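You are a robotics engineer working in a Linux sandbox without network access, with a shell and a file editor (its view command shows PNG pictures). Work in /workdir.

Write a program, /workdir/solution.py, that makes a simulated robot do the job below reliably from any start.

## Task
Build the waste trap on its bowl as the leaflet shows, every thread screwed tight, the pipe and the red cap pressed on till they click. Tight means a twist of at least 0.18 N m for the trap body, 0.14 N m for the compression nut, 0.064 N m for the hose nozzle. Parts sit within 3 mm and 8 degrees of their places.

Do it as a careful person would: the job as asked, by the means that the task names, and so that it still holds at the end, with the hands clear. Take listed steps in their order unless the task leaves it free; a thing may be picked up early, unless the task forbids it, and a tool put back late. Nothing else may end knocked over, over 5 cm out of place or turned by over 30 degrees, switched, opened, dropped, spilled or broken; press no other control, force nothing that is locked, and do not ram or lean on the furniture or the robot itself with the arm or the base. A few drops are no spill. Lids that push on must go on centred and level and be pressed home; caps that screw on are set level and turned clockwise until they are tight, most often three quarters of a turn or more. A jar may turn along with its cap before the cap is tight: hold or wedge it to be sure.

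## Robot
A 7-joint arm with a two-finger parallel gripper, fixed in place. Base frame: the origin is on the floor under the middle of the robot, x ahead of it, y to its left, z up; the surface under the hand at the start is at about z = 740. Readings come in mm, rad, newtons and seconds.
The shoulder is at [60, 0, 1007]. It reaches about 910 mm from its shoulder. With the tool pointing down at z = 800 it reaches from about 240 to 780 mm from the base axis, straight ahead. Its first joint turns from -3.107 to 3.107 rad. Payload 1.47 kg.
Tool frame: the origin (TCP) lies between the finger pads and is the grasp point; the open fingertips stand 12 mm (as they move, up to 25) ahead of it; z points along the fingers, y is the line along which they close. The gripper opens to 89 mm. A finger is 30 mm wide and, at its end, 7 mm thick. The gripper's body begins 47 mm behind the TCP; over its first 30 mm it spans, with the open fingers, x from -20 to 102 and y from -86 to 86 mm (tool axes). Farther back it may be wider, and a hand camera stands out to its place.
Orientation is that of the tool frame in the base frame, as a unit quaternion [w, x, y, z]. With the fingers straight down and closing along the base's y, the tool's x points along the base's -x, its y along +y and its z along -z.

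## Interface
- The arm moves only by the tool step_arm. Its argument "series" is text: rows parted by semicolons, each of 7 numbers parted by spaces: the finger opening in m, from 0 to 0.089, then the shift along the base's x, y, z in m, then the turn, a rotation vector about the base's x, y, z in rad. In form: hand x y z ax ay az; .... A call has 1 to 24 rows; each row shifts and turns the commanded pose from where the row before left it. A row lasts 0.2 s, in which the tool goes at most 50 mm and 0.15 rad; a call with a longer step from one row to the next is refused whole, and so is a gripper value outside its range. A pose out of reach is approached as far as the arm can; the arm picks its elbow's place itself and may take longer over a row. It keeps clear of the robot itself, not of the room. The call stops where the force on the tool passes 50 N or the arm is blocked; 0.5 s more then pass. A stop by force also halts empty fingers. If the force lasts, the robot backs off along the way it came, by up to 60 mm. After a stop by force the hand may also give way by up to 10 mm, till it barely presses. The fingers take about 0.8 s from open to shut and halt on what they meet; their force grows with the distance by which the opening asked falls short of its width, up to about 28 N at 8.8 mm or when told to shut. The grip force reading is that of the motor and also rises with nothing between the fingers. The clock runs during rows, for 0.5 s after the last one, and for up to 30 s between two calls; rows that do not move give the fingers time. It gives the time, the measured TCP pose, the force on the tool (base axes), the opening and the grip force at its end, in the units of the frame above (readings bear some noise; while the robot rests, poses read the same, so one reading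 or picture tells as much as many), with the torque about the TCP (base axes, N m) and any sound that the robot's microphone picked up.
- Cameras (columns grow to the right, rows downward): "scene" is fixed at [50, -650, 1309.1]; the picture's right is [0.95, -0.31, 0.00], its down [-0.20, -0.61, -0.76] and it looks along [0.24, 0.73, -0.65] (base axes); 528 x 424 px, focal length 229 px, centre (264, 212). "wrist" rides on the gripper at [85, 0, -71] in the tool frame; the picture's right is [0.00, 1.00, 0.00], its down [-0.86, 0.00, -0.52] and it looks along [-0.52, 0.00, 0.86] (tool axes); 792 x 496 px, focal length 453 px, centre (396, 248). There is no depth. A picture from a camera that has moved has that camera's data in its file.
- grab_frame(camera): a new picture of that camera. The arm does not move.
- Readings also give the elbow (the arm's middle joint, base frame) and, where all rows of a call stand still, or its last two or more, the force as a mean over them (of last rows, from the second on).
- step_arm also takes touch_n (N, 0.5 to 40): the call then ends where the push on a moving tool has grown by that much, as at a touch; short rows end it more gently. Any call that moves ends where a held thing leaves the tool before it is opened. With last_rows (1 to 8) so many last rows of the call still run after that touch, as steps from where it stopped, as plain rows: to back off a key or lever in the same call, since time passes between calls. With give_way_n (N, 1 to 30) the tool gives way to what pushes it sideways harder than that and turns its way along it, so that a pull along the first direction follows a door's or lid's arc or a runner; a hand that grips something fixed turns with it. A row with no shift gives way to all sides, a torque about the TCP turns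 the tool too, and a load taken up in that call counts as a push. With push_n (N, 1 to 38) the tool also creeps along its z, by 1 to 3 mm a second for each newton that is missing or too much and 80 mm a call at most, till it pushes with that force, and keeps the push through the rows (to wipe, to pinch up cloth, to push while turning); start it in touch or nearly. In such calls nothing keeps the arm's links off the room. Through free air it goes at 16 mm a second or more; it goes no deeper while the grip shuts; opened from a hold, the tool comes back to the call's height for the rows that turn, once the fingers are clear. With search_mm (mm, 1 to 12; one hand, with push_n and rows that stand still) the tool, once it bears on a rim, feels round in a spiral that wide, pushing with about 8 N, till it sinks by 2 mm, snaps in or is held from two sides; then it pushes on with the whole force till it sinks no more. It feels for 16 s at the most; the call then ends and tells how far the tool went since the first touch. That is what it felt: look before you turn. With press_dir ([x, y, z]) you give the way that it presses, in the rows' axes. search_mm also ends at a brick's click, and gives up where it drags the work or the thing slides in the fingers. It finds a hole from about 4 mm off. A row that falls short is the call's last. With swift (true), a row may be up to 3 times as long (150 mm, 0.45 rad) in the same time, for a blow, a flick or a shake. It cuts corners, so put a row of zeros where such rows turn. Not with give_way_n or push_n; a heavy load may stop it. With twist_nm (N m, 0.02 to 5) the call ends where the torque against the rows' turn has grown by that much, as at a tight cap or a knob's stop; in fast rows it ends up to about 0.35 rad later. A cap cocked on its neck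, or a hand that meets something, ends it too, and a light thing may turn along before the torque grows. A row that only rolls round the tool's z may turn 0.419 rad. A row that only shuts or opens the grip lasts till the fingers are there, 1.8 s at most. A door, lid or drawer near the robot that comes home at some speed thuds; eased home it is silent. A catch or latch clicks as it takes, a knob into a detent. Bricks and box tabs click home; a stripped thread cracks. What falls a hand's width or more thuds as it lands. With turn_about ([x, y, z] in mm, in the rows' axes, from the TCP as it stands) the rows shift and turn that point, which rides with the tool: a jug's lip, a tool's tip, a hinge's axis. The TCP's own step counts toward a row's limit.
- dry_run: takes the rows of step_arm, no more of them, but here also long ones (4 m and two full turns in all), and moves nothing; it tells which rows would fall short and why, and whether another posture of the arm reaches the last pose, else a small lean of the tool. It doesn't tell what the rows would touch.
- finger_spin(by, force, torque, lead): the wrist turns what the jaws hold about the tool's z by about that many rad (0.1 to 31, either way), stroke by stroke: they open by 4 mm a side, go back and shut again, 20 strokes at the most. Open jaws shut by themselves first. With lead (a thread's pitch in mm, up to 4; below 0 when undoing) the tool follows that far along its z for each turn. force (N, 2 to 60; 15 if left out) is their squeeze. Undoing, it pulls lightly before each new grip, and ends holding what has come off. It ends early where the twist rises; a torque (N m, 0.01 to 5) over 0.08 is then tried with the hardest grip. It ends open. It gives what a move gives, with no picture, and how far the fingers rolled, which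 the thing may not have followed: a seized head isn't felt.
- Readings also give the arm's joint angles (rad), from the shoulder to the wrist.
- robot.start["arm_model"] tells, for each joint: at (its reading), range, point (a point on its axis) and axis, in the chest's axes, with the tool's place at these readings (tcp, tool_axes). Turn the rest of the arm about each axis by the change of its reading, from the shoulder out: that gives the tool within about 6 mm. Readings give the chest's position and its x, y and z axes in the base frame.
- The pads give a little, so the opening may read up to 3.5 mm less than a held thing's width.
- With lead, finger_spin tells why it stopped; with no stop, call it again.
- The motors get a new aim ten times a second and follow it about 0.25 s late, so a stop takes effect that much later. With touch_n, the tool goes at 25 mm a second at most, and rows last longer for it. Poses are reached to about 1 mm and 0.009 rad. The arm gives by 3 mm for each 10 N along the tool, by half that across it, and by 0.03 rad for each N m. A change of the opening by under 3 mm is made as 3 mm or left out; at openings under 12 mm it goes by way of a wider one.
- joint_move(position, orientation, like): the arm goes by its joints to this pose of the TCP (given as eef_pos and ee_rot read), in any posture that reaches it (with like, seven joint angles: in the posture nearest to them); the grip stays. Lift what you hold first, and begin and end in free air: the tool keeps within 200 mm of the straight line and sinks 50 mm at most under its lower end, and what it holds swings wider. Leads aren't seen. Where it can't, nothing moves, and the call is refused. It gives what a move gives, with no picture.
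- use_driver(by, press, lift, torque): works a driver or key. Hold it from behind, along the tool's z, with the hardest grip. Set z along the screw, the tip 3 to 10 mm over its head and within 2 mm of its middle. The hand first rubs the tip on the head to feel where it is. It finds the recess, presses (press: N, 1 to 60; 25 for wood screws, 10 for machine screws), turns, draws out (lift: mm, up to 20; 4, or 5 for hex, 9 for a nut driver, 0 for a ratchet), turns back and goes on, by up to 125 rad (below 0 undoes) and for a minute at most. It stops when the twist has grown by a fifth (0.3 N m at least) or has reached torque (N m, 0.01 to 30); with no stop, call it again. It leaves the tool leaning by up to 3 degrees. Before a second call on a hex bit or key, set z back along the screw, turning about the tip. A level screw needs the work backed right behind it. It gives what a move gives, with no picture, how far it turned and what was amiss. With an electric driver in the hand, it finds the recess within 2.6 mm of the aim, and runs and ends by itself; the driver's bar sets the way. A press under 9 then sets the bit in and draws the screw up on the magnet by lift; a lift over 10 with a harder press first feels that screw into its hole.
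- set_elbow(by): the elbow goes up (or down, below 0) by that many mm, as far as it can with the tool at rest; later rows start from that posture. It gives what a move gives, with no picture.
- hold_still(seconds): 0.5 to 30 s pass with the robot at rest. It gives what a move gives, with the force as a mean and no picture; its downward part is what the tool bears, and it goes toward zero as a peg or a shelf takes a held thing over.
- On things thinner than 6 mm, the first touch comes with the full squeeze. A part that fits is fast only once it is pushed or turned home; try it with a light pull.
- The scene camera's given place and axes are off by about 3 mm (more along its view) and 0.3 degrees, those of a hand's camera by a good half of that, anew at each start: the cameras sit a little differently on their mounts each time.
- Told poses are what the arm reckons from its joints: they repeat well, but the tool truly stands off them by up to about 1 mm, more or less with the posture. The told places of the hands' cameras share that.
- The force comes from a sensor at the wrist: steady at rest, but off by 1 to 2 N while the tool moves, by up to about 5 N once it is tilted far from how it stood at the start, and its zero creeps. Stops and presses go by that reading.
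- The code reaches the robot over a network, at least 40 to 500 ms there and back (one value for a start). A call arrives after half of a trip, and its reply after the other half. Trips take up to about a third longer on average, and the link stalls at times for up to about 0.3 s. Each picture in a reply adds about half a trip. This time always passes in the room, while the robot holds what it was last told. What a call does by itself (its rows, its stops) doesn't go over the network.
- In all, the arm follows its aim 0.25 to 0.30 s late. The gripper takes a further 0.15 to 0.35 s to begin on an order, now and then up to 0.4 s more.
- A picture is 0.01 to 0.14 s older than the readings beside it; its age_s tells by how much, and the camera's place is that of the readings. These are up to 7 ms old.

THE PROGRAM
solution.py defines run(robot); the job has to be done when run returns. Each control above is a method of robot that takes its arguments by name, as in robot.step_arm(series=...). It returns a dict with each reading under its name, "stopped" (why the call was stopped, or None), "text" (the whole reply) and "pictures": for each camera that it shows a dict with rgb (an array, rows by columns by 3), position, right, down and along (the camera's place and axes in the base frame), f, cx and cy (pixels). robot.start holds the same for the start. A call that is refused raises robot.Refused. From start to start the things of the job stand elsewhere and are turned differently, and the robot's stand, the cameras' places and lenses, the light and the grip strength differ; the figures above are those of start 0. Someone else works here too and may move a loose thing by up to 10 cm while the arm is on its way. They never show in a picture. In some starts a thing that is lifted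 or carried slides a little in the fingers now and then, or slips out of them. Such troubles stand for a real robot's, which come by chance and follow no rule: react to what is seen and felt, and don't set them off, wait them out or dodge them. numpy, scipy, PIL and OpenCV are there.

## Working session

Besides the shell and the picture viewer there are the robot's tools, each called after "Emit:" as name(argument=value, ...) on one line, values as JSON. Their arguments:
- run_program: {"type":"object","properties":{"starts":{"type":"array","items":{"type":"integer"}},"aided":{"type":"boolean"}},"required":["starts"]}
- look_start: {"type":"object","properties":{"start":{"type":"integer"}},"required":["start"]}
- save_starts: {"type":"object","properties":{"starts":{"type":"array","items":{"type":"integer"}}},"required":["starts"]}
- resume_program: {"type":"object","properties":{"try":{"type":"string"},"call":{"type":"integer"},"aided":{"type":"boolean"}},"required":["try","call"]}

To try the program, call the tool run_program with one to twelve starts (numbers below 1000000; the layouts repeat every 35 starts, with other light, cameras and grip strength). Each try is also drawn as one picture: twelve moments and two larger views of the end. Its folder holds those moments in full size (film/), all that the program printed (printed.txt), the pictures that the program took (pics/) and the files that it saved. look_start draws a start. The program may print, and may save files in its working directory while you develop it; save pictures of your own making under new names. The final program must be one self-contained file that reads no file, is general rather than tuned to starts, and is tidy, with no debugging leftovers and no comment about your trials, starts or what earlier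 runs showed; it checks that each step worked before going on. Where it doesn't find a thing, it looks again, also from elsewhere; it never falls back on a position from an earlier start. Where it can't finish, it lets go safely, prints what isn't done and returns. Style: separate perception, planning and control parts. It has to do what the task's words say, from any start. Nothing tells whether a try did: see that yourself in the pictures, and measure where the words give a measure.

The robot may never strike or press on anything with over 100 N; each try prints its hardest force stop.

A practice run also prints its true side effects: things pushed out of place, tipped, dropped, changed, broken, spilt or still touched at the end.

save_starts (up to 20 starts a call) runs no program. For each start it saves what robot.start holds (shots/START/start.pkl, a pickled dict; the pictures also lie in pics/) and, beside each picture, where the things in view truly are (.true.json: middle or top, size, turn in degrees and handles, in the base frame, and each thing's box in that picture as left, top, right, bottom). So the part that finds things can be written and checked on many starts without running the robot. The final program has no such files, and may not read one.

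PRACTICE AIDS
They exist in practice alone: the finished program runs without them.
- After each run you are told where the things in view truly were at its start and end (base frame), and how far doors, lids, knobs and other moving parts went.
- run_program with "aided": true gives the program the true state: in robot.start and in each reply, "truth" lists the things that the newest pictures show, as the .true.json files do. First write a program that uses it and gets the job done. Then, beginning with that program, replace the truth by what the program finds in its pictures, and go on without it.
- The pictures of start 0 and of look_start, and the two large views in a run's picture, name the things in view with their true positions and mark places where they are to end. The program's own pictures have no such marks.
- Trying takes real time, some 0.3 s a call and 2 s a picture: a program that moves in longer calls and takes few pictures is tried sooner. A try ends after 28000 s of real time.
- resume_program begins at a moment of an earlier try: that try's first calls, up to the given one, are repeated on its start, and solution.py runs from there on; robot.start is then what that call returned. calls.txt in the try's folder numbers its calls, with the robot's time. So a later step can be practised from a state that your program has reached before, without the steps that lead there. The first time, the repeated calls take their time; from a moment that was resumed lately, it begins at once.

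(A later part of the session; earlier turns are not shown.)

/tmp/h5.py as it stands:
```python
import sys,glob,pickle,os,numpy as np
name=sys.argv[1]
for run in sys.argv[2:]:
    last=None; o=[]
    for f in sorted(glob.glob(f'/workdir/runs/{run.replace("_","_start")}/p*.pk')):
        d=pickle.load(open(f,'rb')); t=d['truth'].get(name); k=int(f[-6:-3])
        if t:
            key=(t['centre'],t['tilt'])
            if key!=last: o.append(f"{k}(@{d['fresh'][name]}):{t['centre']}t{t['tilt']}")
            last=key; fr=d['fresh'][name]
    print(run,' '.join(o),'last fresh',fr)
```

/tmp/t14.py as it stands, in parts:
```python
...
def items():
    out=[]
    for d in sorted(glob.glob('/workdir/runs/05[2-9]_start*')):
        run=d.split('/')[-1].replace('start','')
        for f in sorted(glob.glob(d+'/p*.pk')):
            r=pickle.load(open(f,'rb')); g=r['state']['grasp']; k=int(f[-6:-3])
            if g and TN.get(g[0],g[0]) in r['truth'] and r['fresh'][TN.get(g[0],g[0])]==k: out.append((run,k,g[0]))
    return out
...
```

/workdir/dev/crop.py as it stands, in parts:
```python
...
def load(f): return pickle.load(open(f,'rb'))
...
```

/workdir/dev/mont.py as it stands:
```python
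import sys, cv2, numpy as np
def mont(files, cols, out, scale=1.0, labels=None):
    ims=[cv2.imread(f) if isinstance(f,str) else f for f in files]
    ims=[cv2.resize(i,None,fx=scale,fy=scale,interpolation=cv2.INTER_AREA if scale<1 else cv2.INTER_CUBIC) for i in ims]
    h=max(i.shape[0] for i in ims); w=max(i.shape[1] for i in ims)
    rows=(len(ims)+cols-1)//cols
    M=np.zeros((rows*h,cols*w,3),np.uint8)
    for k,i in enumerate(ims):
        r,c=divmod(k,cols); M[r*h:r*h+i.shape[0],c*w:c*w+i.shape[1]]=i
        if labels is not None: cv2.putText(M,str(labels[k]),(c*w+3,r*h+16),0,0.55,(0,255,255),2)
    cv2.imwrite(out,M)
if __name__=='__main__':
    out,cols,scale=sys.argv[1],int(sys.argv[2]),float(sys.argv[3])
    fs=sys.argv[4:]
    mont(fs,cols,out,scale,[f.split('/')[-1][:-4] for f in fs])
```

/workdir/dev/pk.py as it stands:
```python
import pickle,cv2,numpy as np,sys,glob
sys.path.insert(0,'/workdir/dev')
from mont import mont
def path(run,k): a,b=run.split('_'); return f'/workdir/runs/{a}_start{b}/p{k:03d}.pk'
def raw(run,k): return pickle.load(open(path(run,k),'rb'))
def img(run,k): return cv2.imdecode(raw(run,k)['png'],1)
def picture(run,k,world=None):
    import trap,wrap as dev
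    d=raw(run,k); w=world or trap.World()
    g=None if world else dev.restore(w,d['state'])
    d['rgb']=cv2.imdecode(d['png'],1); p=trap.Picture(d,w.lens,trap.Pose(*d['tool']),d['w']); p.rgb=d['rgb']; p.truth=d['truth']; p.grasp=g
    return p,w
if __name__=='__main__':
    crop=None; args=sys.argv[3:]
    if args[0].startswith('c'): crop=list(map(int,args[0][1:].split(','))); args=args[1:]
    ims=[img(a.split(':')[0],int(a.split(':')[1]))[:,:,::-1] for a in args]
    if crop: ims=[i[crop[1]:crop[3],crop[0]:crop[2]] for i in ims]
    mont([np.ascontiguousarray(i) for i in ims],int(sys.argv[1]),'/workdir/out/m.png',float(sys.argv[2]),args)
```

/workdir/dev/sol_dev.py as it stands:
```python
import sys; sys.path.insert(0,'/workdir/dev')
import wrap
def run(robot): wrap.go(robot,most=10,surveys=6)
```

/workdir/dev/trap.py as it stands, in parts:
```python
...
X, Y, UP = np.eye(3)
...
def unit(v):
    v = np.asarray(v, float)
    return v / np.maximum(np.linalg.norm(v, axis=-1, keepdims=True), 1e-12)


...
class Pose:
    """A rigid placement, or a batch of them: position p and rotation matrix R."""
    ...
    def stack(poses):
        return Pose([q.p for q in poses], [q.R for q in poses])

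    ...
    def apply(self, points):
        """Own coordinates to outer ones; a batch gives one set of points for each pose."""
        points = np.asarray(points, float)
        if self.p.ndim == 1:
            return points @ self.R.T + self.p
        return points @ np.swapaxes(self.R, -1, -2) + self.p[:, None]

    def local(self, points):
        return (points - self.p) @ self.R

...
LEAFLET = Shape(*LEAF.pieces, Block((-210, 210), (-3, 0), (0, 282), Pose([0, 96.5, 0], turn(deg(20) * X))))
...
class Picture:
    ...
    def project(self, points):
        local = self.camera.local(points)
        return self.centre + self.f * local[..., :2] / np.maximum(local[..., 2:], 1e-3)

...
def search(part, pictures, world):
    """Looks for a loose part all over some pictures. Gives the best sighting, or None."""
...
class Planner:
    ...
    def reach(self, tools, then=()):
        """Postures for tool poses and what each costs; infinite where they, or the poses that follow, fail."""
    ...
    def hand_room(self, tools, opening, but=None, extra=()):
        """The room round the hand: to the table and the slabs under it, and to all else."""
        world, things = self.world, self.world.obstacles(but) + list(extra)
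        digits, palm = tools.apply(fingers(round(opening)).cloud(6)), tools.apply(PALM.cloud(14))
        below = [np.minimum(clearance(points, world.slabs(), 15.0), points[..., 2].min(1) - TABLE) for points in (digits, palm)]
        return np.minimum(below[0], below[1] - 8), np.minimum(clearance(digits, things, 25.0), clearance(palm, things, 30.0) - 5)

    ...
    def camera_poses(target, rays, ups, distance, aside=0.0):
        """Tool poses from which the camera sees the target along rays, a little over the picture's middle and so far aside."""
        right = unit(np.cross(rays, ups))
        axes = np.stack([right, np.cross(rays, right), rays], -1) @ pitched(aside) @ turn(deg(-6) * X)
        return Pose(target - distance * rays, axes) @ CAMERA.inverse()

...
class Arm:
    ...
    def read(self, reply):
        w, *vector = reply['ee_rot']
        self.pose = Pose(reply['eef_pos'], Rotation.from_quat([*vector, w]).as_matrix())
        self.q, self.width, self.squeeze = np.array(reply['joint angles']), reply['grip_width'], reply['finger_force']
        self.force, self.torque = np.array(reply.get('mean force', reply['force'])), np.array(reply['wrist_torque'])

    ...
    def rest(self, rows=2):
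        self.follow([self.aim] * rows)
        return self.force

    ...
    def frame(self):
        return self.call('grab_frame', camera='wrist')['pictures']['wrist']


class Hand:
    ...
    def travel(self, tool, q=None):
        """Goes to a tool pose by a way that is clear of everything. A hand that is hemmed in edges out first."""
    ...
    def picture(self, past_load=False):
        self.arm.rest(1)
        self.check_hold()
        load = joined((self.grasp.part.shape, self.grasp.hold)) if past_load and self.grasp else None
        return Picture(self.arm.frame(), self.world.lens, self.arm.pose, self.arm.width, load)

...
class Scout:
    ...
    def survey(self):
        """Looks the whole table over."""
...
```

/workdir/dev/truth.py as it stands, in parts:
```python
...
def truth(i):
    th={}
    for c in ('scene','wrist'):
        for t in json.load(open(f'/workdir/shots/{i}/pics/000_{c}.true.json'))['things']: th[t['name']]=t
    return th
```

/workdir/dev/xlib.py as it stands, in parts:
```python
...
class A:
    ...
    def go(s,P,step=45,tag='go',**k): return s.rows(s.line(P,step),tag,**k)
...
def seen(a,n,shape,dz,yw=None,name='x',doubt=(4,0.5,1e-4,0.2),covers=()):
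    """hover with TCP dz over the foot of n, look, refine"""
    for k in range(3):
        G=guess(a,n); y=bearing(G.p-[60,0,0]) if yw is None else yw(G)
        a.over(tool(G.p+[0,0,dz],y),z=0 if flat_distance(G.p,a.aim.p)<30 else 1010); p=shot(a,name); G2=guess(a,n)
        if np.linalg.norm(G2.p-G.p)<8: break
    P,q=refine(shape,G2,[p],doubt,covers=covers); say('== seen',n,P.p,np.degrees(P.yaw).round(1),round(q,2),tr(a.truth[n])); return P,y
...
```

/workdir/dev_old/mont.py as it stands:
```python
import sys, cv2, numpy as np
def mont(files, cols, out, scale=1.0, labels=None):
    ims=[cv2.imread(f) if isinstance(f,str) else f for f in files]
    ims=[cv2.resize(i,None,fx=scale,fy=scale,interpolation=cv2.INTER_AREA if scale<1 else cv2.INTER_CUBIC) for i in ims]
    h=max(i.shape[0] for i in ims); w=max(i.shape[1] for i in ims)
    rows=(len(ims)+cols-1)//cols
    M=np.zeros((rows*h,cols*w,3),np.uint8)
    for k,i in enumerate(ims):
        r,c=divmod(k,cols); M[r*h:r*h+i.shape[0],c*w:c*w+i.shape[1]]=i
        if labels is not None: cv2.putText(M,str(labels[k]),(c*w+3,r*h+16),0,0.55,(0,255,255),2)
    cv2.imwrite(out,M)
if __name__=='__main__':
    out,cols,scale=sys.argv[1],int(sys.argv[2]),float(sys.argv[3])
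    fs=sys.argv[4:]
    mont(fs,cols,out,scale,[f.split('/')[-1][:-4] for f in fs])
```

View /workdir/out/m.png

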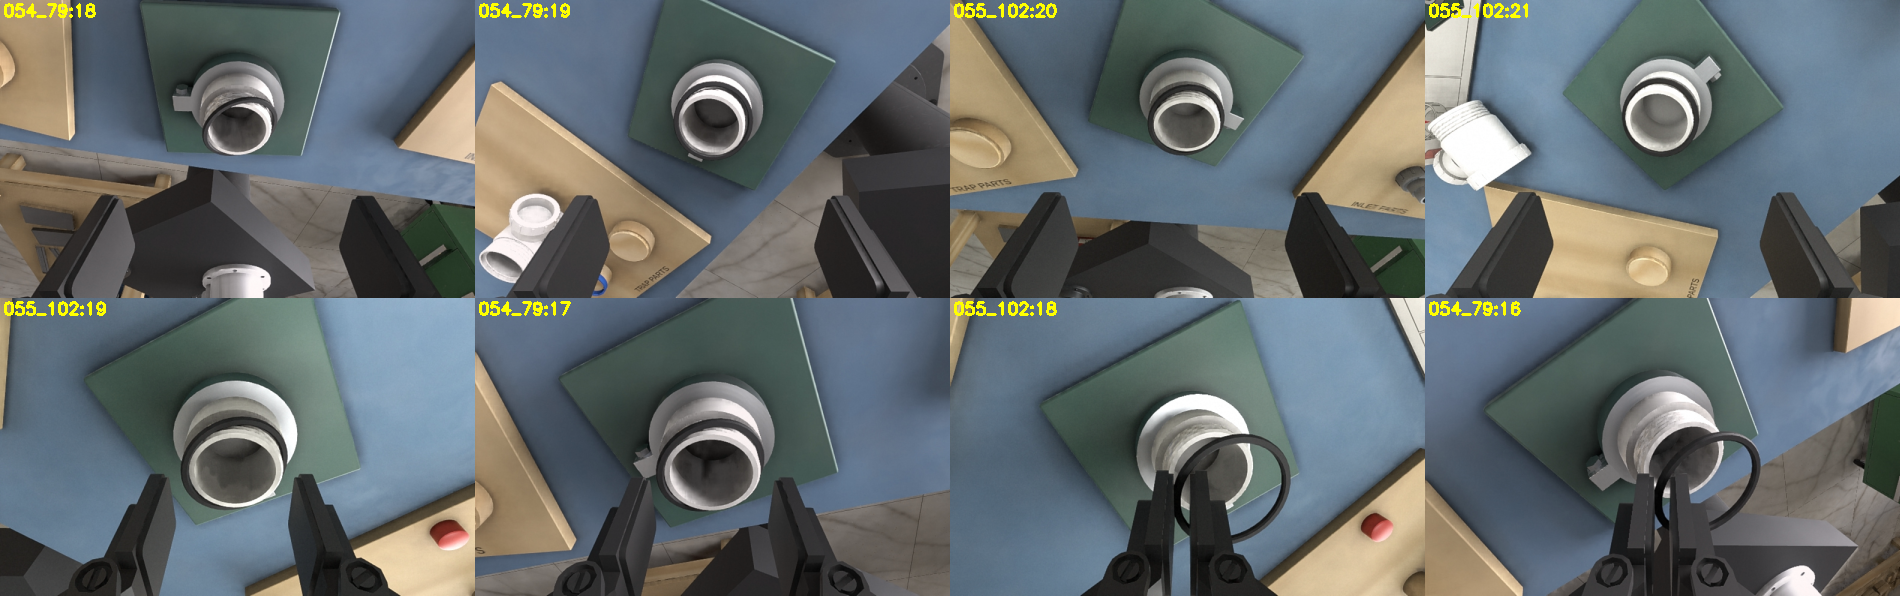

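```bash
cd /workdir; cat > /tmp/h6.py <<'E'
import re,glob,os,numpy as np,collections
st=collections.defaultdict(list)
for log in sorted(glob.glob('/workdir/runs/05[4-6]_start*/log.txt')):
    run=os.path.basename(os.path.dirname(log)).replace('_start','_'); part=None; last=None
    for l in open(log):
        m=re.search(r'======== (.*) call',l)
        if m or 'END t=' in l:
            if part and last and (m or 'built' in open(os.path.dirname(log)+'/printed.txt').read()): st[part].append((run,*last))
            part=m and m.group(1); last=None
        m=re.search(r'read_on_trap\(\) -> S\(<\[([^\]]*)\] t([\d.]+) .*m([\d.]+)\) mid\[([^\]]*)\] true@(\d+):\[([^\]]*)\] t(\d+)',l)
        if m: last=(float(m.group(2)),float(m.group(3)),np.array(m.group(4).split(),float),int(m.group(5)),np.array(eval(m.group(6))),int(m.group(7)))
for p,v in st.items():
    z=np.median([x[5][2] for x in v])
    print(p,len(v),'z',z,sorted(collections.Counter(x[5][2] for x in v).items()),'tilt',sorted(collections.Counter(x[6] for x in v).items()))
    for x in v:
        if abs(x[5][2]-z)>1.5 or x[6]>3: print('   ',x)
E
python3 /tmp/h6.py
```

```text
sealing ring 27 z 788.0 [(np.float64(788.0), 25), (np.float64(796.0), 1), (np.float64(797.0), 1)] tilt [(0, 25), (14, 1), (19, 1)]
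    ('054_79', 0.2, 0.45, array([280.5, 333. , 787.3]), 0, array([282., 330., 797.]), 19)
    ('055_102', 3.9, 0.79, array([382.1, 395.5, 787.6]), 0, array([381., 395., 796.]), 14)
trap body 27 z 825.0 [(np.float64(825.0), 27)] tilt [(0, 27)]
compression washer 27 z 860.0 [(np.float64(860.0), 27)] tilt [(0, 25), (180, 2)]
    ('056_128', 1.4, 1.28, array([400.1, 428.7, 861. ]), 0, array([400., 428., 860.]), 180)
    ('056_131', 1.6, 1.11, array([285.2, 471.7, 859.9]), 0, array([286., 471., 860.]), 180)
compression nut 26 z 858.0 [(np.float64(858.0), 26)] tilt [(0, 26)]
inlet pipe 26 z 875.0 [(np.float64(875.0), 26)] tilt [(0, 26)]
hose nozzle 24 z 908.0 [(np.float64(908.0), 24)] tilt [(0, 24)]
red cap 23 z 921.0 [(np.float64(921.0), 23)] tilt [(0, 23)]
flat washer 23 z 912.0 [(np.float64(912.0), 23)] tilt [(0, 22), (180, 1)]
    ('056_115', 3.5, 0.89, array([481.6, 100.3, 911.1]), 0, array([482., 100., 912.]), 180)
```

```bash
cd /workdir; sed -n 195,223p dev/src/10_shapes.py; python3 - <<'E'
import json,glob
f=sorted(glob.glob('shots/8/pics/*.true.json'))
for t in json.load(open(f[0])) if isinstance(json.load(open(f[0])),list) else json.load(open(f[0])).values():
    print(t)
E
python3 /tmp/h5.py "compression washer" 056_128 056_131 055_82
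```

```text
TABLE = 740.0       # height of the table top
SLAB = 12.0         # thickness of the boards and of the stand's plate

BOWL = Shape(Lathe([(0, 12), (28.9, 12), (28.9, 27.9), (37.9, 27.9), (37.9, 28), (28.9, 28), (28.9, 46), (23.8, 46),
                    (23.8, 60.2), (23, 61), (20.8, 61), (20.8, 19.6), (0, 19.6)]))
SEALING_RING = Shape(Lathe([(25.3, 0), (28, 0), (28.9, 0.9), (28.9, 3.1), (28, 4), (25.3, 4), (24.4, 3.1), (24.4, 0.9)]))
BODY = Shape(Lathe([(24.7, 0), (29.9, 0), (29.9, 14), (26.9, 14), (26.9, 52.5), (24.8, 54), (24.8, 70), (23.2, 70),
                    (23.2, 66.2), (20.1, 66.2), (20.1, 14), (24.7, 14)]),
             Lathe([(15, 24), (18.9, 24), (18.9, 41.8), (21.9, 41.8), (21.9, 56), (16.7, 56), (16.7, 45), (15, 45)],
                   sideways(33)))
BLUE_WASHER = Shape(Lathe([(20, 0), (22.4, 0), (22.7, 6.5), (22.2, 7), (20.5, 7), (20, 6.5)]))
NUT = Shape(Lathe([(25.6, 0), (28.3, 0), (28.3, 16.5), (27, 18), (21.5, 18), (20.6, 17), (20.6, 15), (25.6, 15)]))
PIPE = Shape(Lathe([(17, 0), (19, 0), (19.9, 1), (19.9, 76), (27.3, 76), (27.3, 90), (23.5, 90), (23.5, 80), (17, 80)]),
             Lathe([(0, 18), (9.5, 18), (9.5, 60), (0, 60)], sideways(52)),
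             Lathe([(0, 42.5), (10.9, 45), (10.9, 70.5), (9.5, 72), (7.3, 72), (7.3, 55), (0, 55)], Pose([66, 0, 0])))
NOZZLE = Shape(Lathe([(11.3, 0), (14.3, 0), (14.3, 13), (13.2, 14), (10.4, 14), (10.4, 23.8), (9, 24.2), (9, 33.1),
                      (8.2, 34), (6.4, 34), (6.4, 12), (11.3, 12)]))
CAP = Shape(Lathe([(10, 0), (11.8, 0), (11.8, 11.8), (7, 12.6), (0, 13), (0, 10), (9.2, 10)]))
FLAT_WASHER = Shape(Lathe([(18.3, 0), (22.9, 0), (22.9, 4), (18.3, 4)]))

PLATE = Shape(Block((-70, 70), (-70, 70), (0, SLAB)))
LUG = Shape(Block((37, 51.3), (-7, 7), (14, 28)))
STAND = Shape(*BOWL.pieces, *PLATE.pieces, *LUG.pieces)
BOARD = Shape(Block((-115, 115), (-140, 140), (0, SLAB)))
TRAP_PEGS = Shape(peg(50, -70, (28.5, 26), (23.5, 28)), peg(-50, -70, (22.5, 26), (19, 28)))
INLET_PEGS = Shape(peg(60, -70, (22.5, 26), (17.3, 28)), peg(33, 64, (16, 38)))
LEAF = Shape(Block((-210, 210), (0, 3), (0, 282), Pose([0, -96.5, 0], turn(deg(-20) * X))))
LEAFLET = Shape(*LEAF.pieces, Block((-210, 210), (-3, 0), (0, 282), Pose([0, 96.5, 0], turn(deg(20) * X))))
0.0
[{'name': 'trap bowl stand', 'centre': [358.0, 354.0, 770.0], 'size': [140.0, 140.0, 61.0], 'yaw': 7.0, 'tilt': 0, 'foot_top_z': [740.0, 801.0], 'box': [234, 204, 280, 245]}, {'name': 'sealing ring', 'centre': [162.0, 489.0, 768.0], 'size': [58.0, 58.0, 4.0], 'yaw': -41.0, 'tilt': 0, 'foot_top_z': [766.0, 770.0], 'box': [262, 270, 279, 287]}, {'name': 'compression washer', 'centre': [87.0, 555.0, 769.0], 'size': [46.0, 46.0, 7.0], 'yaw': -41.0, 'tilt': 0, 'foot_top_z': [766.0, 773.0], 'box': [267, 302, 281, 318]}, {'name': 'flat washer', 'centre': [520.0, 72.0, 768.0], 'size': [46.0, 46.0, 4.0], 'yaw': -49.0, 'tilt': 0, 'foot_top_z': [766.0, 770.0]}, {'name': 'trap body', 'centre': [298.0, 614.0, 787.0], 'size': [60.0, 86.0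, 70.0], 'yaw': 60.0, 'tilt': 0, 'foot_top_z': [752.0, 822.0], 'box': [205, 262, 226, 291]}, {'name': 'compression nut', 'centre': [121.0, 666.0, 761.0], 'size': [57.0, 57.0, 18.0], 'yaw': -167.0, 'tilt': 0, 'foot_top_z': [752.0, 770.0], 'box': [231, 320, 251, 342]}, {'name': 'inlet pipe', 'centre': [587.0, 200.0, 797.0], 'size': [104.0, 55.0, 90.0], 'yaw': -49.0, 'tilt': 3, 'foot_top_z': [749.0, 844.0], 'box': [238, 153, 251, 177]}, {'name': 'hose nozzle', 'centre': [609.0, 84.0, 769.0], 'size': [29.0, 29.0, 34.0], 'yaw': -46.0, 'tilt': 0, 'foot_top_z': [752.0, 786.0], 'box': [256, 154, 262, 163]}, {'name': 'blanking cap', 'centre': [553.0, 325.0, 758.0], 'size': [24.0, 24.0, 13.0], 'yaw': -112.0, 'tilt': 0, 'foot_top_z': [752.0, 765.0]}, {'name': 'trap leaflet', 'centre': [567.0, 585.0, 873.0], 'size': [420.0, 193.0, 265.0], 'yaw': -49.0, 'tilt': 0, 'foot_top_z': [740.0, 1005.0], 'box': [101, 142, 214, 282]}, {'name': 'inlet parts board', 'centre': [533.0, 164.0, 759.0], 'size': [230.0, 280.0, 38.0], 'yaw': -49.0, 'tilt': 0, 'foot_top_z': [740.0, 778.0], 'box': [227, 159, 288, 197]}]
056_128 1(@1):[101.0, 702.0, 769.0]t0 42(@42):[101.0, 702.0, 794.0]t0 43(@43):[400.0, 428.0, 884.0]t1 44(@44):[477.0, 429.0, 755.0]t148 49(@49):[503.0, 385.0, 787.0]t153 50(@50):[400.0, 428.0, 885.0]t179 51(@51):[400.0, 428.0, 860.0]t180 81(@81):[398.0, 427.0, 860.0]t180 92(@92):[398.0, 428.0, 860.0]t180 last fresh 154
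056_131 1(@1):[48.0, 652.0, 769.0]t0 15(@15):[49.0, 652.0, 769.0]t0 35(@35):[48.0, 653.0, 794.0]t0 36(@36):[285.0, 471.0, 883.0]t2 37(@37):[362.0, 450.0, 755.0]t180 40(@40):[361.0, 450.0, 783.0]t175 41(@41):[286.0, 472.0, 887.0]t177 42(@42):[286.0, 471.0, 860.0]t180 55(@55):[285.0, 472.0, 860.0]t180 74(@74):[285.0, 471.0, 860.0]t180 last fresh 150
055_82 1(@1):[-14.0, 664.0, 769.0]t0 30(@30):[-15.0, 665.0, 794.0]t0 31(@31):[253.0, 419.0, 883.0]t0 32(@32):[254.0, 420.0, 860.0]t0 40(@40):[252.0, 420.0, 860.0]t0 last fresh 79
```

```bash
cd /workdir; ls out | head -80; ls data | head -5; ls start0/pics
```

```text
a.png
b.png
m.png
sc.png
wr.png
0.lay
0.pk
0.world
1.lay
1.pk
000_scene.json
000_scene.png
000_wrist.json
000_wrist.png
```

```bash
cd /workdir; cat > /tmp/h7.py <<'E'
import sys,pickle; sys.path.insert(0,'/workdir/dev')
import wrap as dev, trap, cv2
from pk import picture
from mont import mont
from trap import *
ims=[];lab=[]
for run,ks in (('056_128',(41,42,43,48,49,50)),('056_131',(34,35,36,39,40,41))):
  for k in ks:
    p,w=picture(run,k); t=p.truth['compression washer']; c=p.project(np.array(t['centre'])); r=int(32*p.f/p.camera.local(np.array(t['centre']))[2])
    M=np.array([[1,0,r-c[0]],[0,1,r-c[1]]])*(150/r); ims.append(cv2.warpAffine(p.rgb[...,::-1].copy(),M,(300,300),flags=cv2.INTER_CUBIC)); lab.append(f"{run}:{k} t{t['tilt']}")
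mont(ims,6,'/workdir/out/m.png',1,lab)
E
python3 /tmp/h7.py
```

```text
(no output)
```

View /workdir/out/m.png

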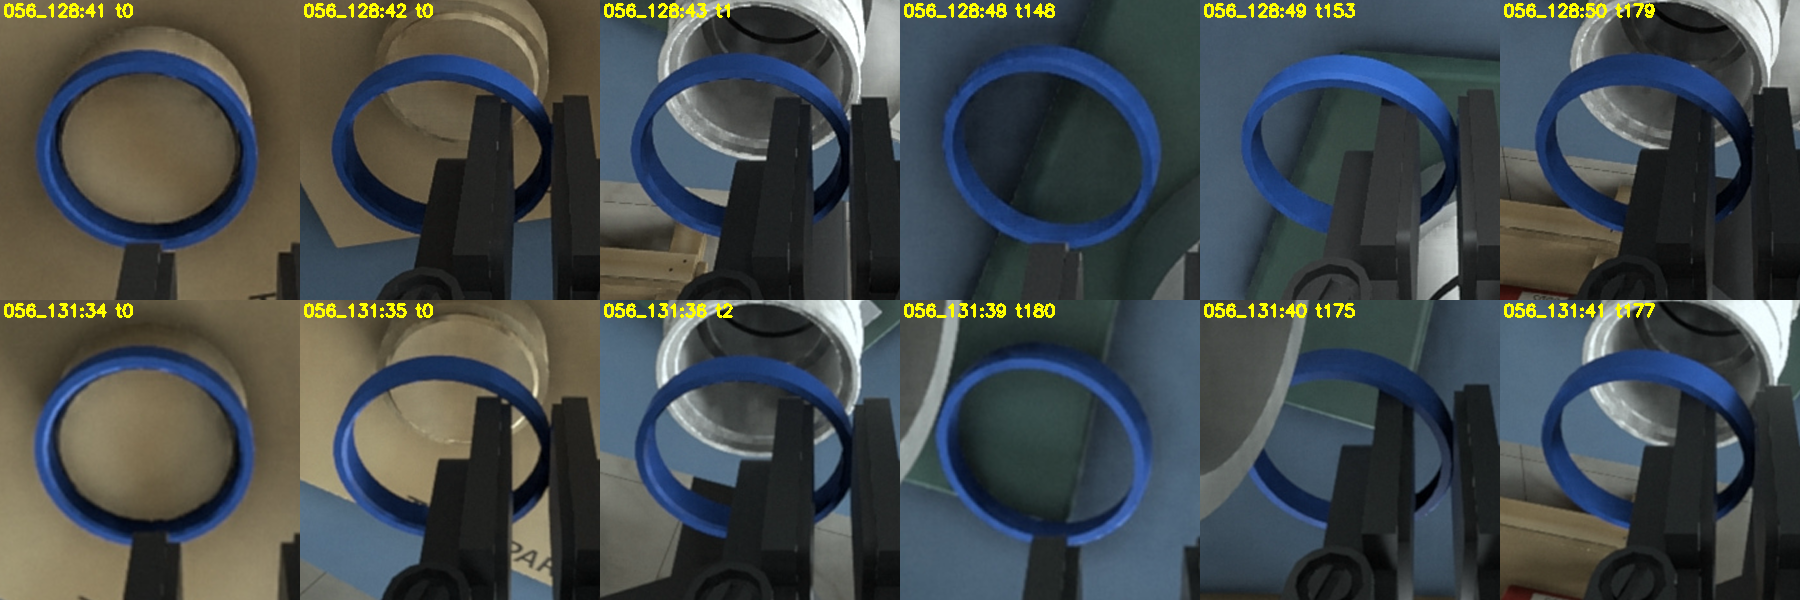

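```bash
cd /workdir; cat > /tmp/h7.py <<'E'
import sys,pickle; sys.path.insert(0,'/workdir/dev')
import wrap as dev, trap, cv2
from pk import picture
from mont import mont
from trap import *
ims=[];lab=[]
for run,ks in (('056_128',(42,43,49,50)),('056_131',(35,36,40,41))):
  for k in ks:
    p,w=picture(run,k); t=p.truth['compression washer']; c=p.project(np.array(t['centre'])); r=int(22*p.f/p.camera.local(np.array(t['centre']))[2]); c=c+[-0.25*r,-0.1*r]
    M=np.array([[1,0,r-c[0]],[0,1,r-c[1]]])*(235/r); im=cv2.warpAffine(p.rgb[...,::-1].copy(),M,(470,470),flags=cv2.INTER_CUBIC); ims.append(np.clip(im.astype(float)*1.5,0,255).astype(np.uint8)); lab.append(f"{run}:{k} t{t['tilt']}")
mont(ims,4,'/workdir/out/m.png',1,lab)
E
python3 /tmp/h7.py
```

```text
(no output)
```

View /workdir/out/m.png

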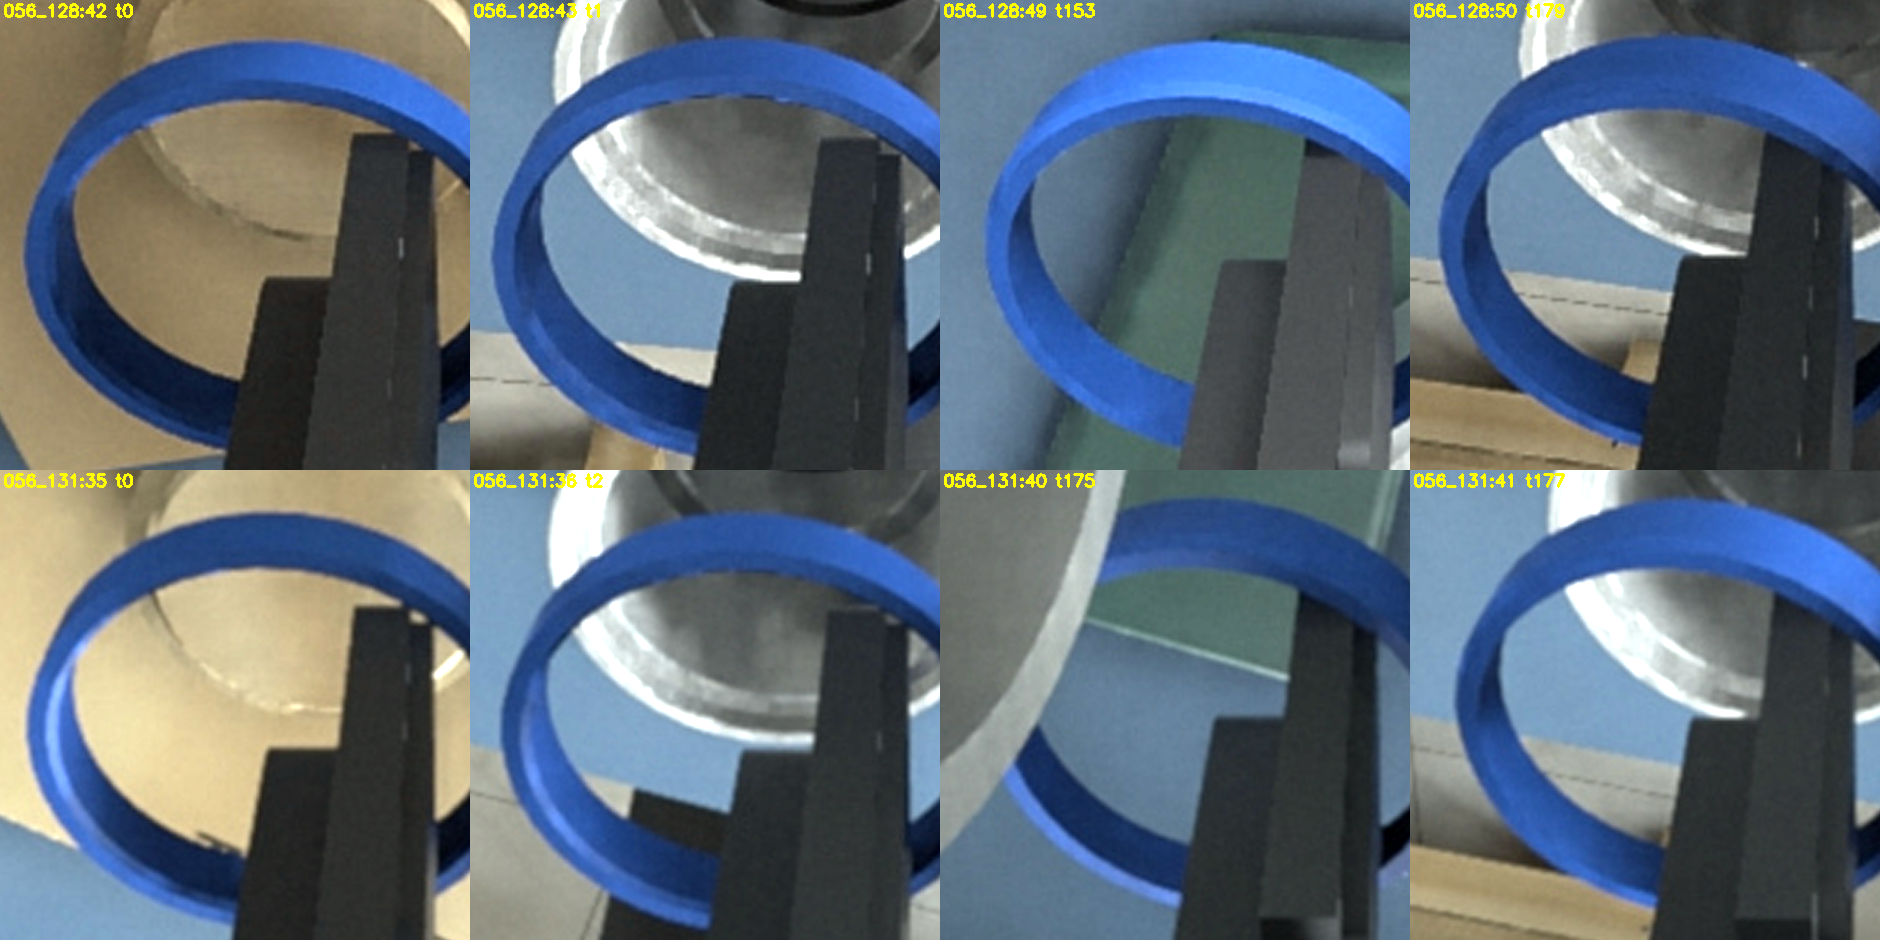

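```bash
cd /workdir; cat > /tmp/h8.py <<'E'
import re,glob,os,collections
c=collections.Counter(); runs=0
for log in sorted(glob.glob('/workdir/runs/0[2-5]*_start*/log.txt')):
    T=open(log).read()
    if 'INJECT' in T: continue
    part=None; seen=set(); sl=set()
    for l in T.split('\n'):
        m=re.search(r'======== (.*) call',l)
        if m: part=m.group(1); seen.add(part)
        if 'SETBACK it has left' in l: sl.add(part)
    for p in seen: c[p,'n']+=1
    for p in sl: c[p,'s']+=1
for p in sorted({p for p,_ in c},key=str): print(p,c[p,'s'],c[p,'n'])
E
python3 /tmp/h8.py; cat > /tmp/h9.py <<'E'
import sys,pickle,glob; sys.path.insert(0,'/workdir/dev')
import wrap as dev, trap, cv2
from pk import picture,raw
from trap import *
best=[]
for f in glob.glob('/workdir/runs/05[4-6]_start*/p0[0-1]*.pk'):
    d=pickle.load(open(f,'rb')); t=d['truth'].get('trap leaflet')
    if t and 'box' in t and d['fresh']['trap leaflet']==int(f[-6:-3]):
        b=t['box']; best.append(((b[2]-b[0])*(b[3]-b[1]),f))
best.sort(reverse=True); print(best[:8])
E
python3 /tmp/h9.py; cat dev/xlib.py | head -60
```

```text
compression nut 0 51
compression washer 2 52
flat washer 3 48
hose nozzle 0 50
inlet pipe 3 51
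red cap 1 48
sealing ring 10 58
trap body 4 54
[]
"""experiment helpers on top of the built program"""
import pickle, time
from trap import *
np.set_printoptions(precision=2,suppress=True,linewidth=200)
DOWN=np.diag([-1.,1,-1])
CAMT=np.array([[0,1,0],[-0.8562,0,-0.5167],[-0.5167,0,0.8562]]).T
def tool(p,xdir,z=(0,0,-1.)):
    z=unit(z); x=heading(xdir); x=unit(x-z*(x@z)); return Pose(p,np.column_stack([x,np.cross(z,x),z]))
def view(t,az,el,d,top=False):
    al=heading(az)*np.cos(el)-UP*np.sin(el); r=heading(az+np.pi/2)*(-1 if top else 1); C=np.column_stack([r,np.cross(al,r),al]); R=C@CAMT.T
    u,_,v=np.linalg.svd(R); R=u@v
    return Pose(np.array(t,float)-al*d-R@np.array([85,0,-71.]),R)
LOG=open('log.txt','a')
def say(*a): print(*a,file=LOG,flush=True)
SKIP=('t','eef_pos','ee_rot','force','mean force','wrist_torque','grip_width','finger_force','joint angles','elbow','chest position','chest axes',"joints allow a turn about the tool's z of")
class A:
    def __init__(s,robot,ch=None):
        s.r=robot; s.take(robot.start); s.aim=s.pose; s.g=89.; s.n=0; s.truth={}; s.tk(robot.start)
        s.ch=Chain(robot.start if 'arm_model' in robot.start else pickle.load(open('/workdir/shots/8/start.pkl','rb')))
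    def tk(s,r):
        for x in r.get('truth') or []: s.truth[x['name']]=x
    def take(s,r):
        s.last=r; q=r['ee_rot']; s.pose=Pose(r['eef_pos'],Rotation.from_quat([q[1],q[2],q[3],q[0]]).as_matrix()); s.q=np.array(r['joint angles']); s.w=r['grip_width']; s.f=np.array(r.get('mean force',r['force']))
    def rep(s,tag,r):
        extra=[l for l in r['text'].split('\n') if l.split(':')[0] not in SKIP]
        say(f"#{s.n} {tag} t={r['t']} p={s.pose.p} dp={s.pose.p-s.aim.p} dR={np.degrees(turn_vector(s.pose.R@s.aim.R.T))} F={s.f} T={r['wrist_torque']} w={s.w} ff={r['finger_force']}",extra or '')
    def call(s,name,tag='',**k):
        r=getattr(s.r,name)(**k); s.n+=1; s.take(r); s.rep(tag or name,r); s.aim=s.pose; return r
    def rows(s,poses,tag='',**k):
        for i in range(0,len(poses),24):
            out=[]
            for P in poses[i:i+24]:
                out.append(' '.join(f'{x:.6f}' for x in [s.g/1000,*((P.p-s.aim.p)/1000),*turn_vector(P.R@s.aim.R.T)])); s.aim=P
            r=s.r.step_arm(series=';'.join(out),**k); s.n+=1; s.take(r); s.rep(tag,r)
            bad=r['stopped'] or 'out of reach' in r['text']
            if bad or 'push_n' in k or 'give_way_n' in k: s.aim=s.pose
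            if bad: return r
        return r
    def line(s,P,step=45,frm=None):
        a=frm or s.aim; w=turn_vector(P.R@a.R.T); n=int(np.ceil(max(np.linalg.norm(P.p-a.p)/step,np.linalg.norm(w)/0.14,1)))
        return [Pose(a.p+(P.p-a.p)*u,turn(w*u)@a.R) for u in np.arange(1,n+1)/n]
    def go(s,P,step=45,tag='go',**k): return s.rows(s.line(P,step),tag,**k)
    def by(s,d,step=45,tag='by',**k): return s.go(s.aim.shifted(np.array(d,float)),step,tag,**k)
    def ik(s,P):
        q,ok=s.ch.solve(Pose.stack([P])); return q[0],ok[0]
    def over(s,P,z=950):
        a=Pose([*s.aim.p[:2],max(s.aim.p[2],z)],s.aim.R); b=Pose([*P.p[:2],max(P.p[2],z)],P.R)
        rows=s.line(a) if a.p[2]>s.aim.p[2]+1 else []
        qa=s.ch.solve(Pose.stack([a]),s.q)[0][0]; qb,ok=s.ik(b)
        while not ok and b.p[2]>P.p[2]+1: b=Pose([*b.p[:2],max(P.p[2],b.p[2]-30)],b.R); qb,ok=s.ik(b)
        if not ok: say('== unreachable',b.p,qb); return None
        F=s.ch.forward(qa+(qb-qa)*np.linspace(0,1,201)[:,None])[0]
        cost=np.maximum(np.linalg.norm(np.diff(F.p,axis=0),axis=1)/45,np.linalg.norm(turn_vector(F.R[1:]@F.R[:-1].swapaxes(1,2)),axis=1)/0.135)
        c=np.r_[0,np.cumsum(cost)]; n=max(1,int(np.ceil(c[-1]))); u=np.interp(np.arange(1,n)/n*c[-1],c,np.linspace(0,1,201))
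        if n>1:
            F=s.ch.forward(qa+(qb-qa)*u[:,None])[0]; rows+=[F[i] for i in range(n-1)]
        rows.append(b)
        if b.p[2]>P.p[2]+1: rows+=s.line(P,frm=b)
        r=s.rows(rows+[rows[-1]],'over'); say('    q',s.q,'plan',s.ik(P)[0]); return r
    def grip(s,w): s.g=w; return s.rows([s.aim],f'grip{w}')
```

```bash
cd /workdir; sed -n 60,120p dev/xlib.py; cat > solution.py <<'E'
import sys; sys.path.insert(0,'/workdir/dev')
import wrap as dev, cv2
from trap import *
def main(job):
    job.scout.survey(); w=job.world; L=w.leaflet[0][1]
    faces=[L@p.frame for p in LEAFLET.pieces]
    F=min(faces,key=lambda f: np.hypot(*f.p[:2])); n=F.R[:,1]*np.sign(F.R[2,1])
    k=0
    for z in (210,75):
        for x in (-130,0,130):
            t=F.apply([x,0,z])
            for dip,dist in ((0.0,200),(0.25,200),(0.5,210),(0.7,230)):
                ray=unit(-n-dip*UP); tool=job.planner.camera_poses(t,ray,UP,dist); T=Pose.stack([tool])
                q,cost=job.planner.reach(T)
                if np.isfinite(cost[0]) and min(job.planner.hand_room(T,89))[0]>8:
                    try: job.hand.travel(tool,q[0])
                    except Setback: continue
                    job.arm.rest(2); cv2.imwrite(f'leaf{k}.png',job.arm.frame()['rgb'][...,::-1]); k+=1; break
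def run(robot): dev.go(robot,main=main)
E
```

```text
    def grip(s,w): s.g=w; return s.rows([s.aim],f'grip{w}')
    def still(s,n=2,**k): return s.rows([s.aim]*n,'still',**k)
    def pic(s,name,cam='wrist'):
        r=s.r.grab_frame(camera=cam); s.n+=1; s.tk(r); P=r['pictures'][cam]; s.lastpic=r
        if 'heard' in r['text']: say('== PIC HEARD',r['text'])
        pickle.dump(dict(P,p=s.pose.p,R=s.pose.R,w=s.w,truth=r.get('truth')),open(f'{name}.pkl','wb')); return P
    def T(s,n): return np.array(s.truth[n]['centre'],float)
def tip(w): return 25.2-55+np.sqrt(55**2-(w/2-9.2)**2)
def mask(pic,T,w):
    m=np.zeros(pic.free.shape,np.uint8); t=tip(w)
    for s in (-1,1):
        for xs,ys,zs in (((-16,16),(-0.5,8.5),(-37,1)),((-10,10),(6,15),(-45,-8)),((-14,14),(3,30),(-62,-32))):
            c=np.array([[x,s*(w/2+y),t+z] for x in xs for y in ys for z in zs])
            cv2.fillConvexPoly(m,cv2.convexHull(pic.project(T.apply(c)).astype(np.int32)),1)
    pic.free=cv2.dilate(m,np.ones((5,5),np.uint8))==0
def shot(a,name):
    p=Picture(a.pic(name),getattr(a,'mount',None)); mask(p,a.pose,a.w); p.tool=a.pose; return p
def show(name,pic,items):
    from viz import overlay
    cv2.imwrite(name+'.png',overlay(pic,items,None,450,sp=2))
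def fresh(a,n,z=1050):
    """truth of n, seen anew"""
    a.pic('tmp'); return a.truth[n]
def foot(t): return np.array([*t['centre'][:2],t['foot_top_z'][0]])
def cal(a,th):
    B=foot(th['trap bowl stand'])
    for tries in range(3):
        b=bearing(B-[60,0,0]); pics=[]; moved=False
        for k,(az,el,d) in enumerate([(180,85,170),(90,60,250),(-90,50,150),(180,50,230)]):
            a.over(view(B+[0,0,50],b+deg(az),deg(el),d),z=900 if k==0 else 0); pics.append(shot(a,f'cal{k}'))
            B2=foot(a.truth['trap bowl stand'])
            if np.abs(B2-B).max()>1.5: B=B2; moved=True; break
        if not moved: break
    a.mount,bowl=calibrate(BOWL,Pose(B),pics); say('mount',a.mount.p,np.degrees(turn_vector(a.mount.R)),bowl.p); pickle.dump((a.mount,bowl),open('cal.pk','wb')); return bowl
def tr(t): return t['centre'],t['yaw'],t['tilt'],t['foot_top_z']
def setup(robot):
    import os
    from truth import truth
    st=int(os.getcwd().split('start')[-1].split('_')[0]); th=truth(st); a=A(robot); a.truth={**th,**a.truth}; a.st=st
    a.mount,bowl=pickle.load(open(f'/workdir/runs/{"011" if st==8 else "009"}_start{st}/cal.pk','rb')); a.g=a.w
    return a
OFF={'trap body':(13,np.pi/2),'inlet pipe':(24.5,np.pi)}
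def guess(a,n):
    t=a.truth[n]; p=foot(t); y=deg(t['yaw'])
    if n in OFF: y+=OFF[n][1]; p=p-heading(y)*OFF[n][0]
    return Pose(p,yawed(y))
def seen(a,n,shape,dz,yw=None,name='x',doubt=(4,0.5,1e-4,0.2),covers=()):
    """hover with TCP dz over the foot of n, look, refine"""
    for k in range(3):
        G=guess(a,n); y=bearing(G.p-[60,0,0]) if yw is None else yw(G)
        a.over(tool(G.p+[0,0,dz],y),z=0 if flat_distance(G.p,a.aim.p)<30 else 1010); p=shot(a,name); G2=guess(a,n)
        if np.linalg.norm(G2.p-G.p)<8: break
    P,q=refine(shape,G2,[p],doubt,covers=covers); say('== seen',n,P.p,np.degrees(P.yaw).round(1),round(q,2),tr(a.truth[n])); return P,y
def inhand(a,shape,hold,name='h',doubt=(1,1,0.02,0.05)):
    p=shot(a,name); P,q=refine(shape,a.pose@hold,[p],doubt,reaches=(7,5,3,2,1.5)); h=a.pose.inverse()@P; say('== hold',h.p,'was',hold.p,'tilt',np.degrees(P.tilt).round(1),round(q,2)); return h,p
def extra(r): return [l for l in r['text'].split('\n') if l.split(':')[0] not in SKIP]
def pick(a,n,shape,top,tipz,w,yw=None,cmd=0):
    a.g=w+14; P,y=seen(a,n,shape,top+45,yw,doubt=(4,0.5,0.05 if 'pipe' in n else 1e-4,0.2))
    T=tool(P.apply([0,0,tipz+tip(w)]),y,-P.axis); a.go(T,step=12); a.still(1); a.grip(cmd); hold=a.pose.inverse()@P; say('== grip',a.w,a.f); a.by([0,0,30],step=10)
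    return inhand(a,shape,hold,n[-4:]+'0',(2,1,0.03,0.1))[0]
def put(a,n,shape,hold,tn,tshape,off,R,gap=20):
```

Emit:
run_program(starts=[8], aided=true)

```text
start 8: the program ran to its end; ended at 39 s after 34 calls; force stops 0; side effects: none; picture: runs/057_start8/film.png
truly, at the start (base frame, mm): trap bowl stand middle [358.0, 354.0, 770.0], turned 7.0 degrees; sealing ring middle [162.0, 489.0, 768.0], turned -41.0 degrees; compression washer middle [87.0, 555.0, 769.0], turned -41.0 degrees; flat washer middle [520.0, 72.0, 768.0], turned -49.0 degrees; trap body middle [298.0, 614.0, 787.0], turned 60.0 degrees; compression nut middle [121.0, 666.0, 761.0], turned -167.0 degrees; inlet pipe middle [587.0, 200.0, 797.0], turned -49.0 degrees; hose nozzle middle [609.0, 84.0, 769.0], turned -46.0 degrees; blanking cap middle [553.0, 325.0, 758.0], turned -112.0 degrees; trap leaflet middle [567.0, 585.0, 873.0], turned -49.0 degrees; inlet parts board middle [533.0, 164.0, 759.0], turned -49.0 degrees
truly, at the end (base frame, mm): trap bowl stand middle [358.0, 354.0, 770.0], turned 7.0 degrees; sealing ring middle [162.0, 489.0, 768.0], turned -41.0 degrees; compression washer middle [87.0, 555.0, 769.0], turned -41.0 degrees; flat washer middle [520.0, 72.0, 768.0], turned -49.0 degrees; trap body middle [298.0, 614.0, 787.0], turned 60.0 degrees; compression nut middle [121.0, 666.0, 761.0], turned -167.0 degrees; inlet pipe middle [587.0, 200.0, 797.0], turned -49.0 degrees; hose nozzle middle [609.0, 84.0, 769.0], turned -46.0 degrees
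```

```bash
cd /workdir; cp dev/sol_dev.py solution.py; ls runs/057_start8/*.png; python3 - <<'E'
import sys,glob,cv2; sys.path.insert(0,'dev')
from mont import mont
fs=sorted(glob.glob('runs/057_start8/leaf*.png'))
mont([cv2.imread(f)[...,::-1].copy() for f in fs],3,'out/m.png',0.85,fs)
E
```

```text
runs/057_start8/film.pngTraceback (most recent call last):
  File "<stdin>", line 4, in <module>
  File "/workdir/dev/mont.py", line 5, in mont
    h=max(i.shape[0] for i in ims); w=max(i.shape[1] for i in ims)
ValueError: max() iterable argument is empty
```

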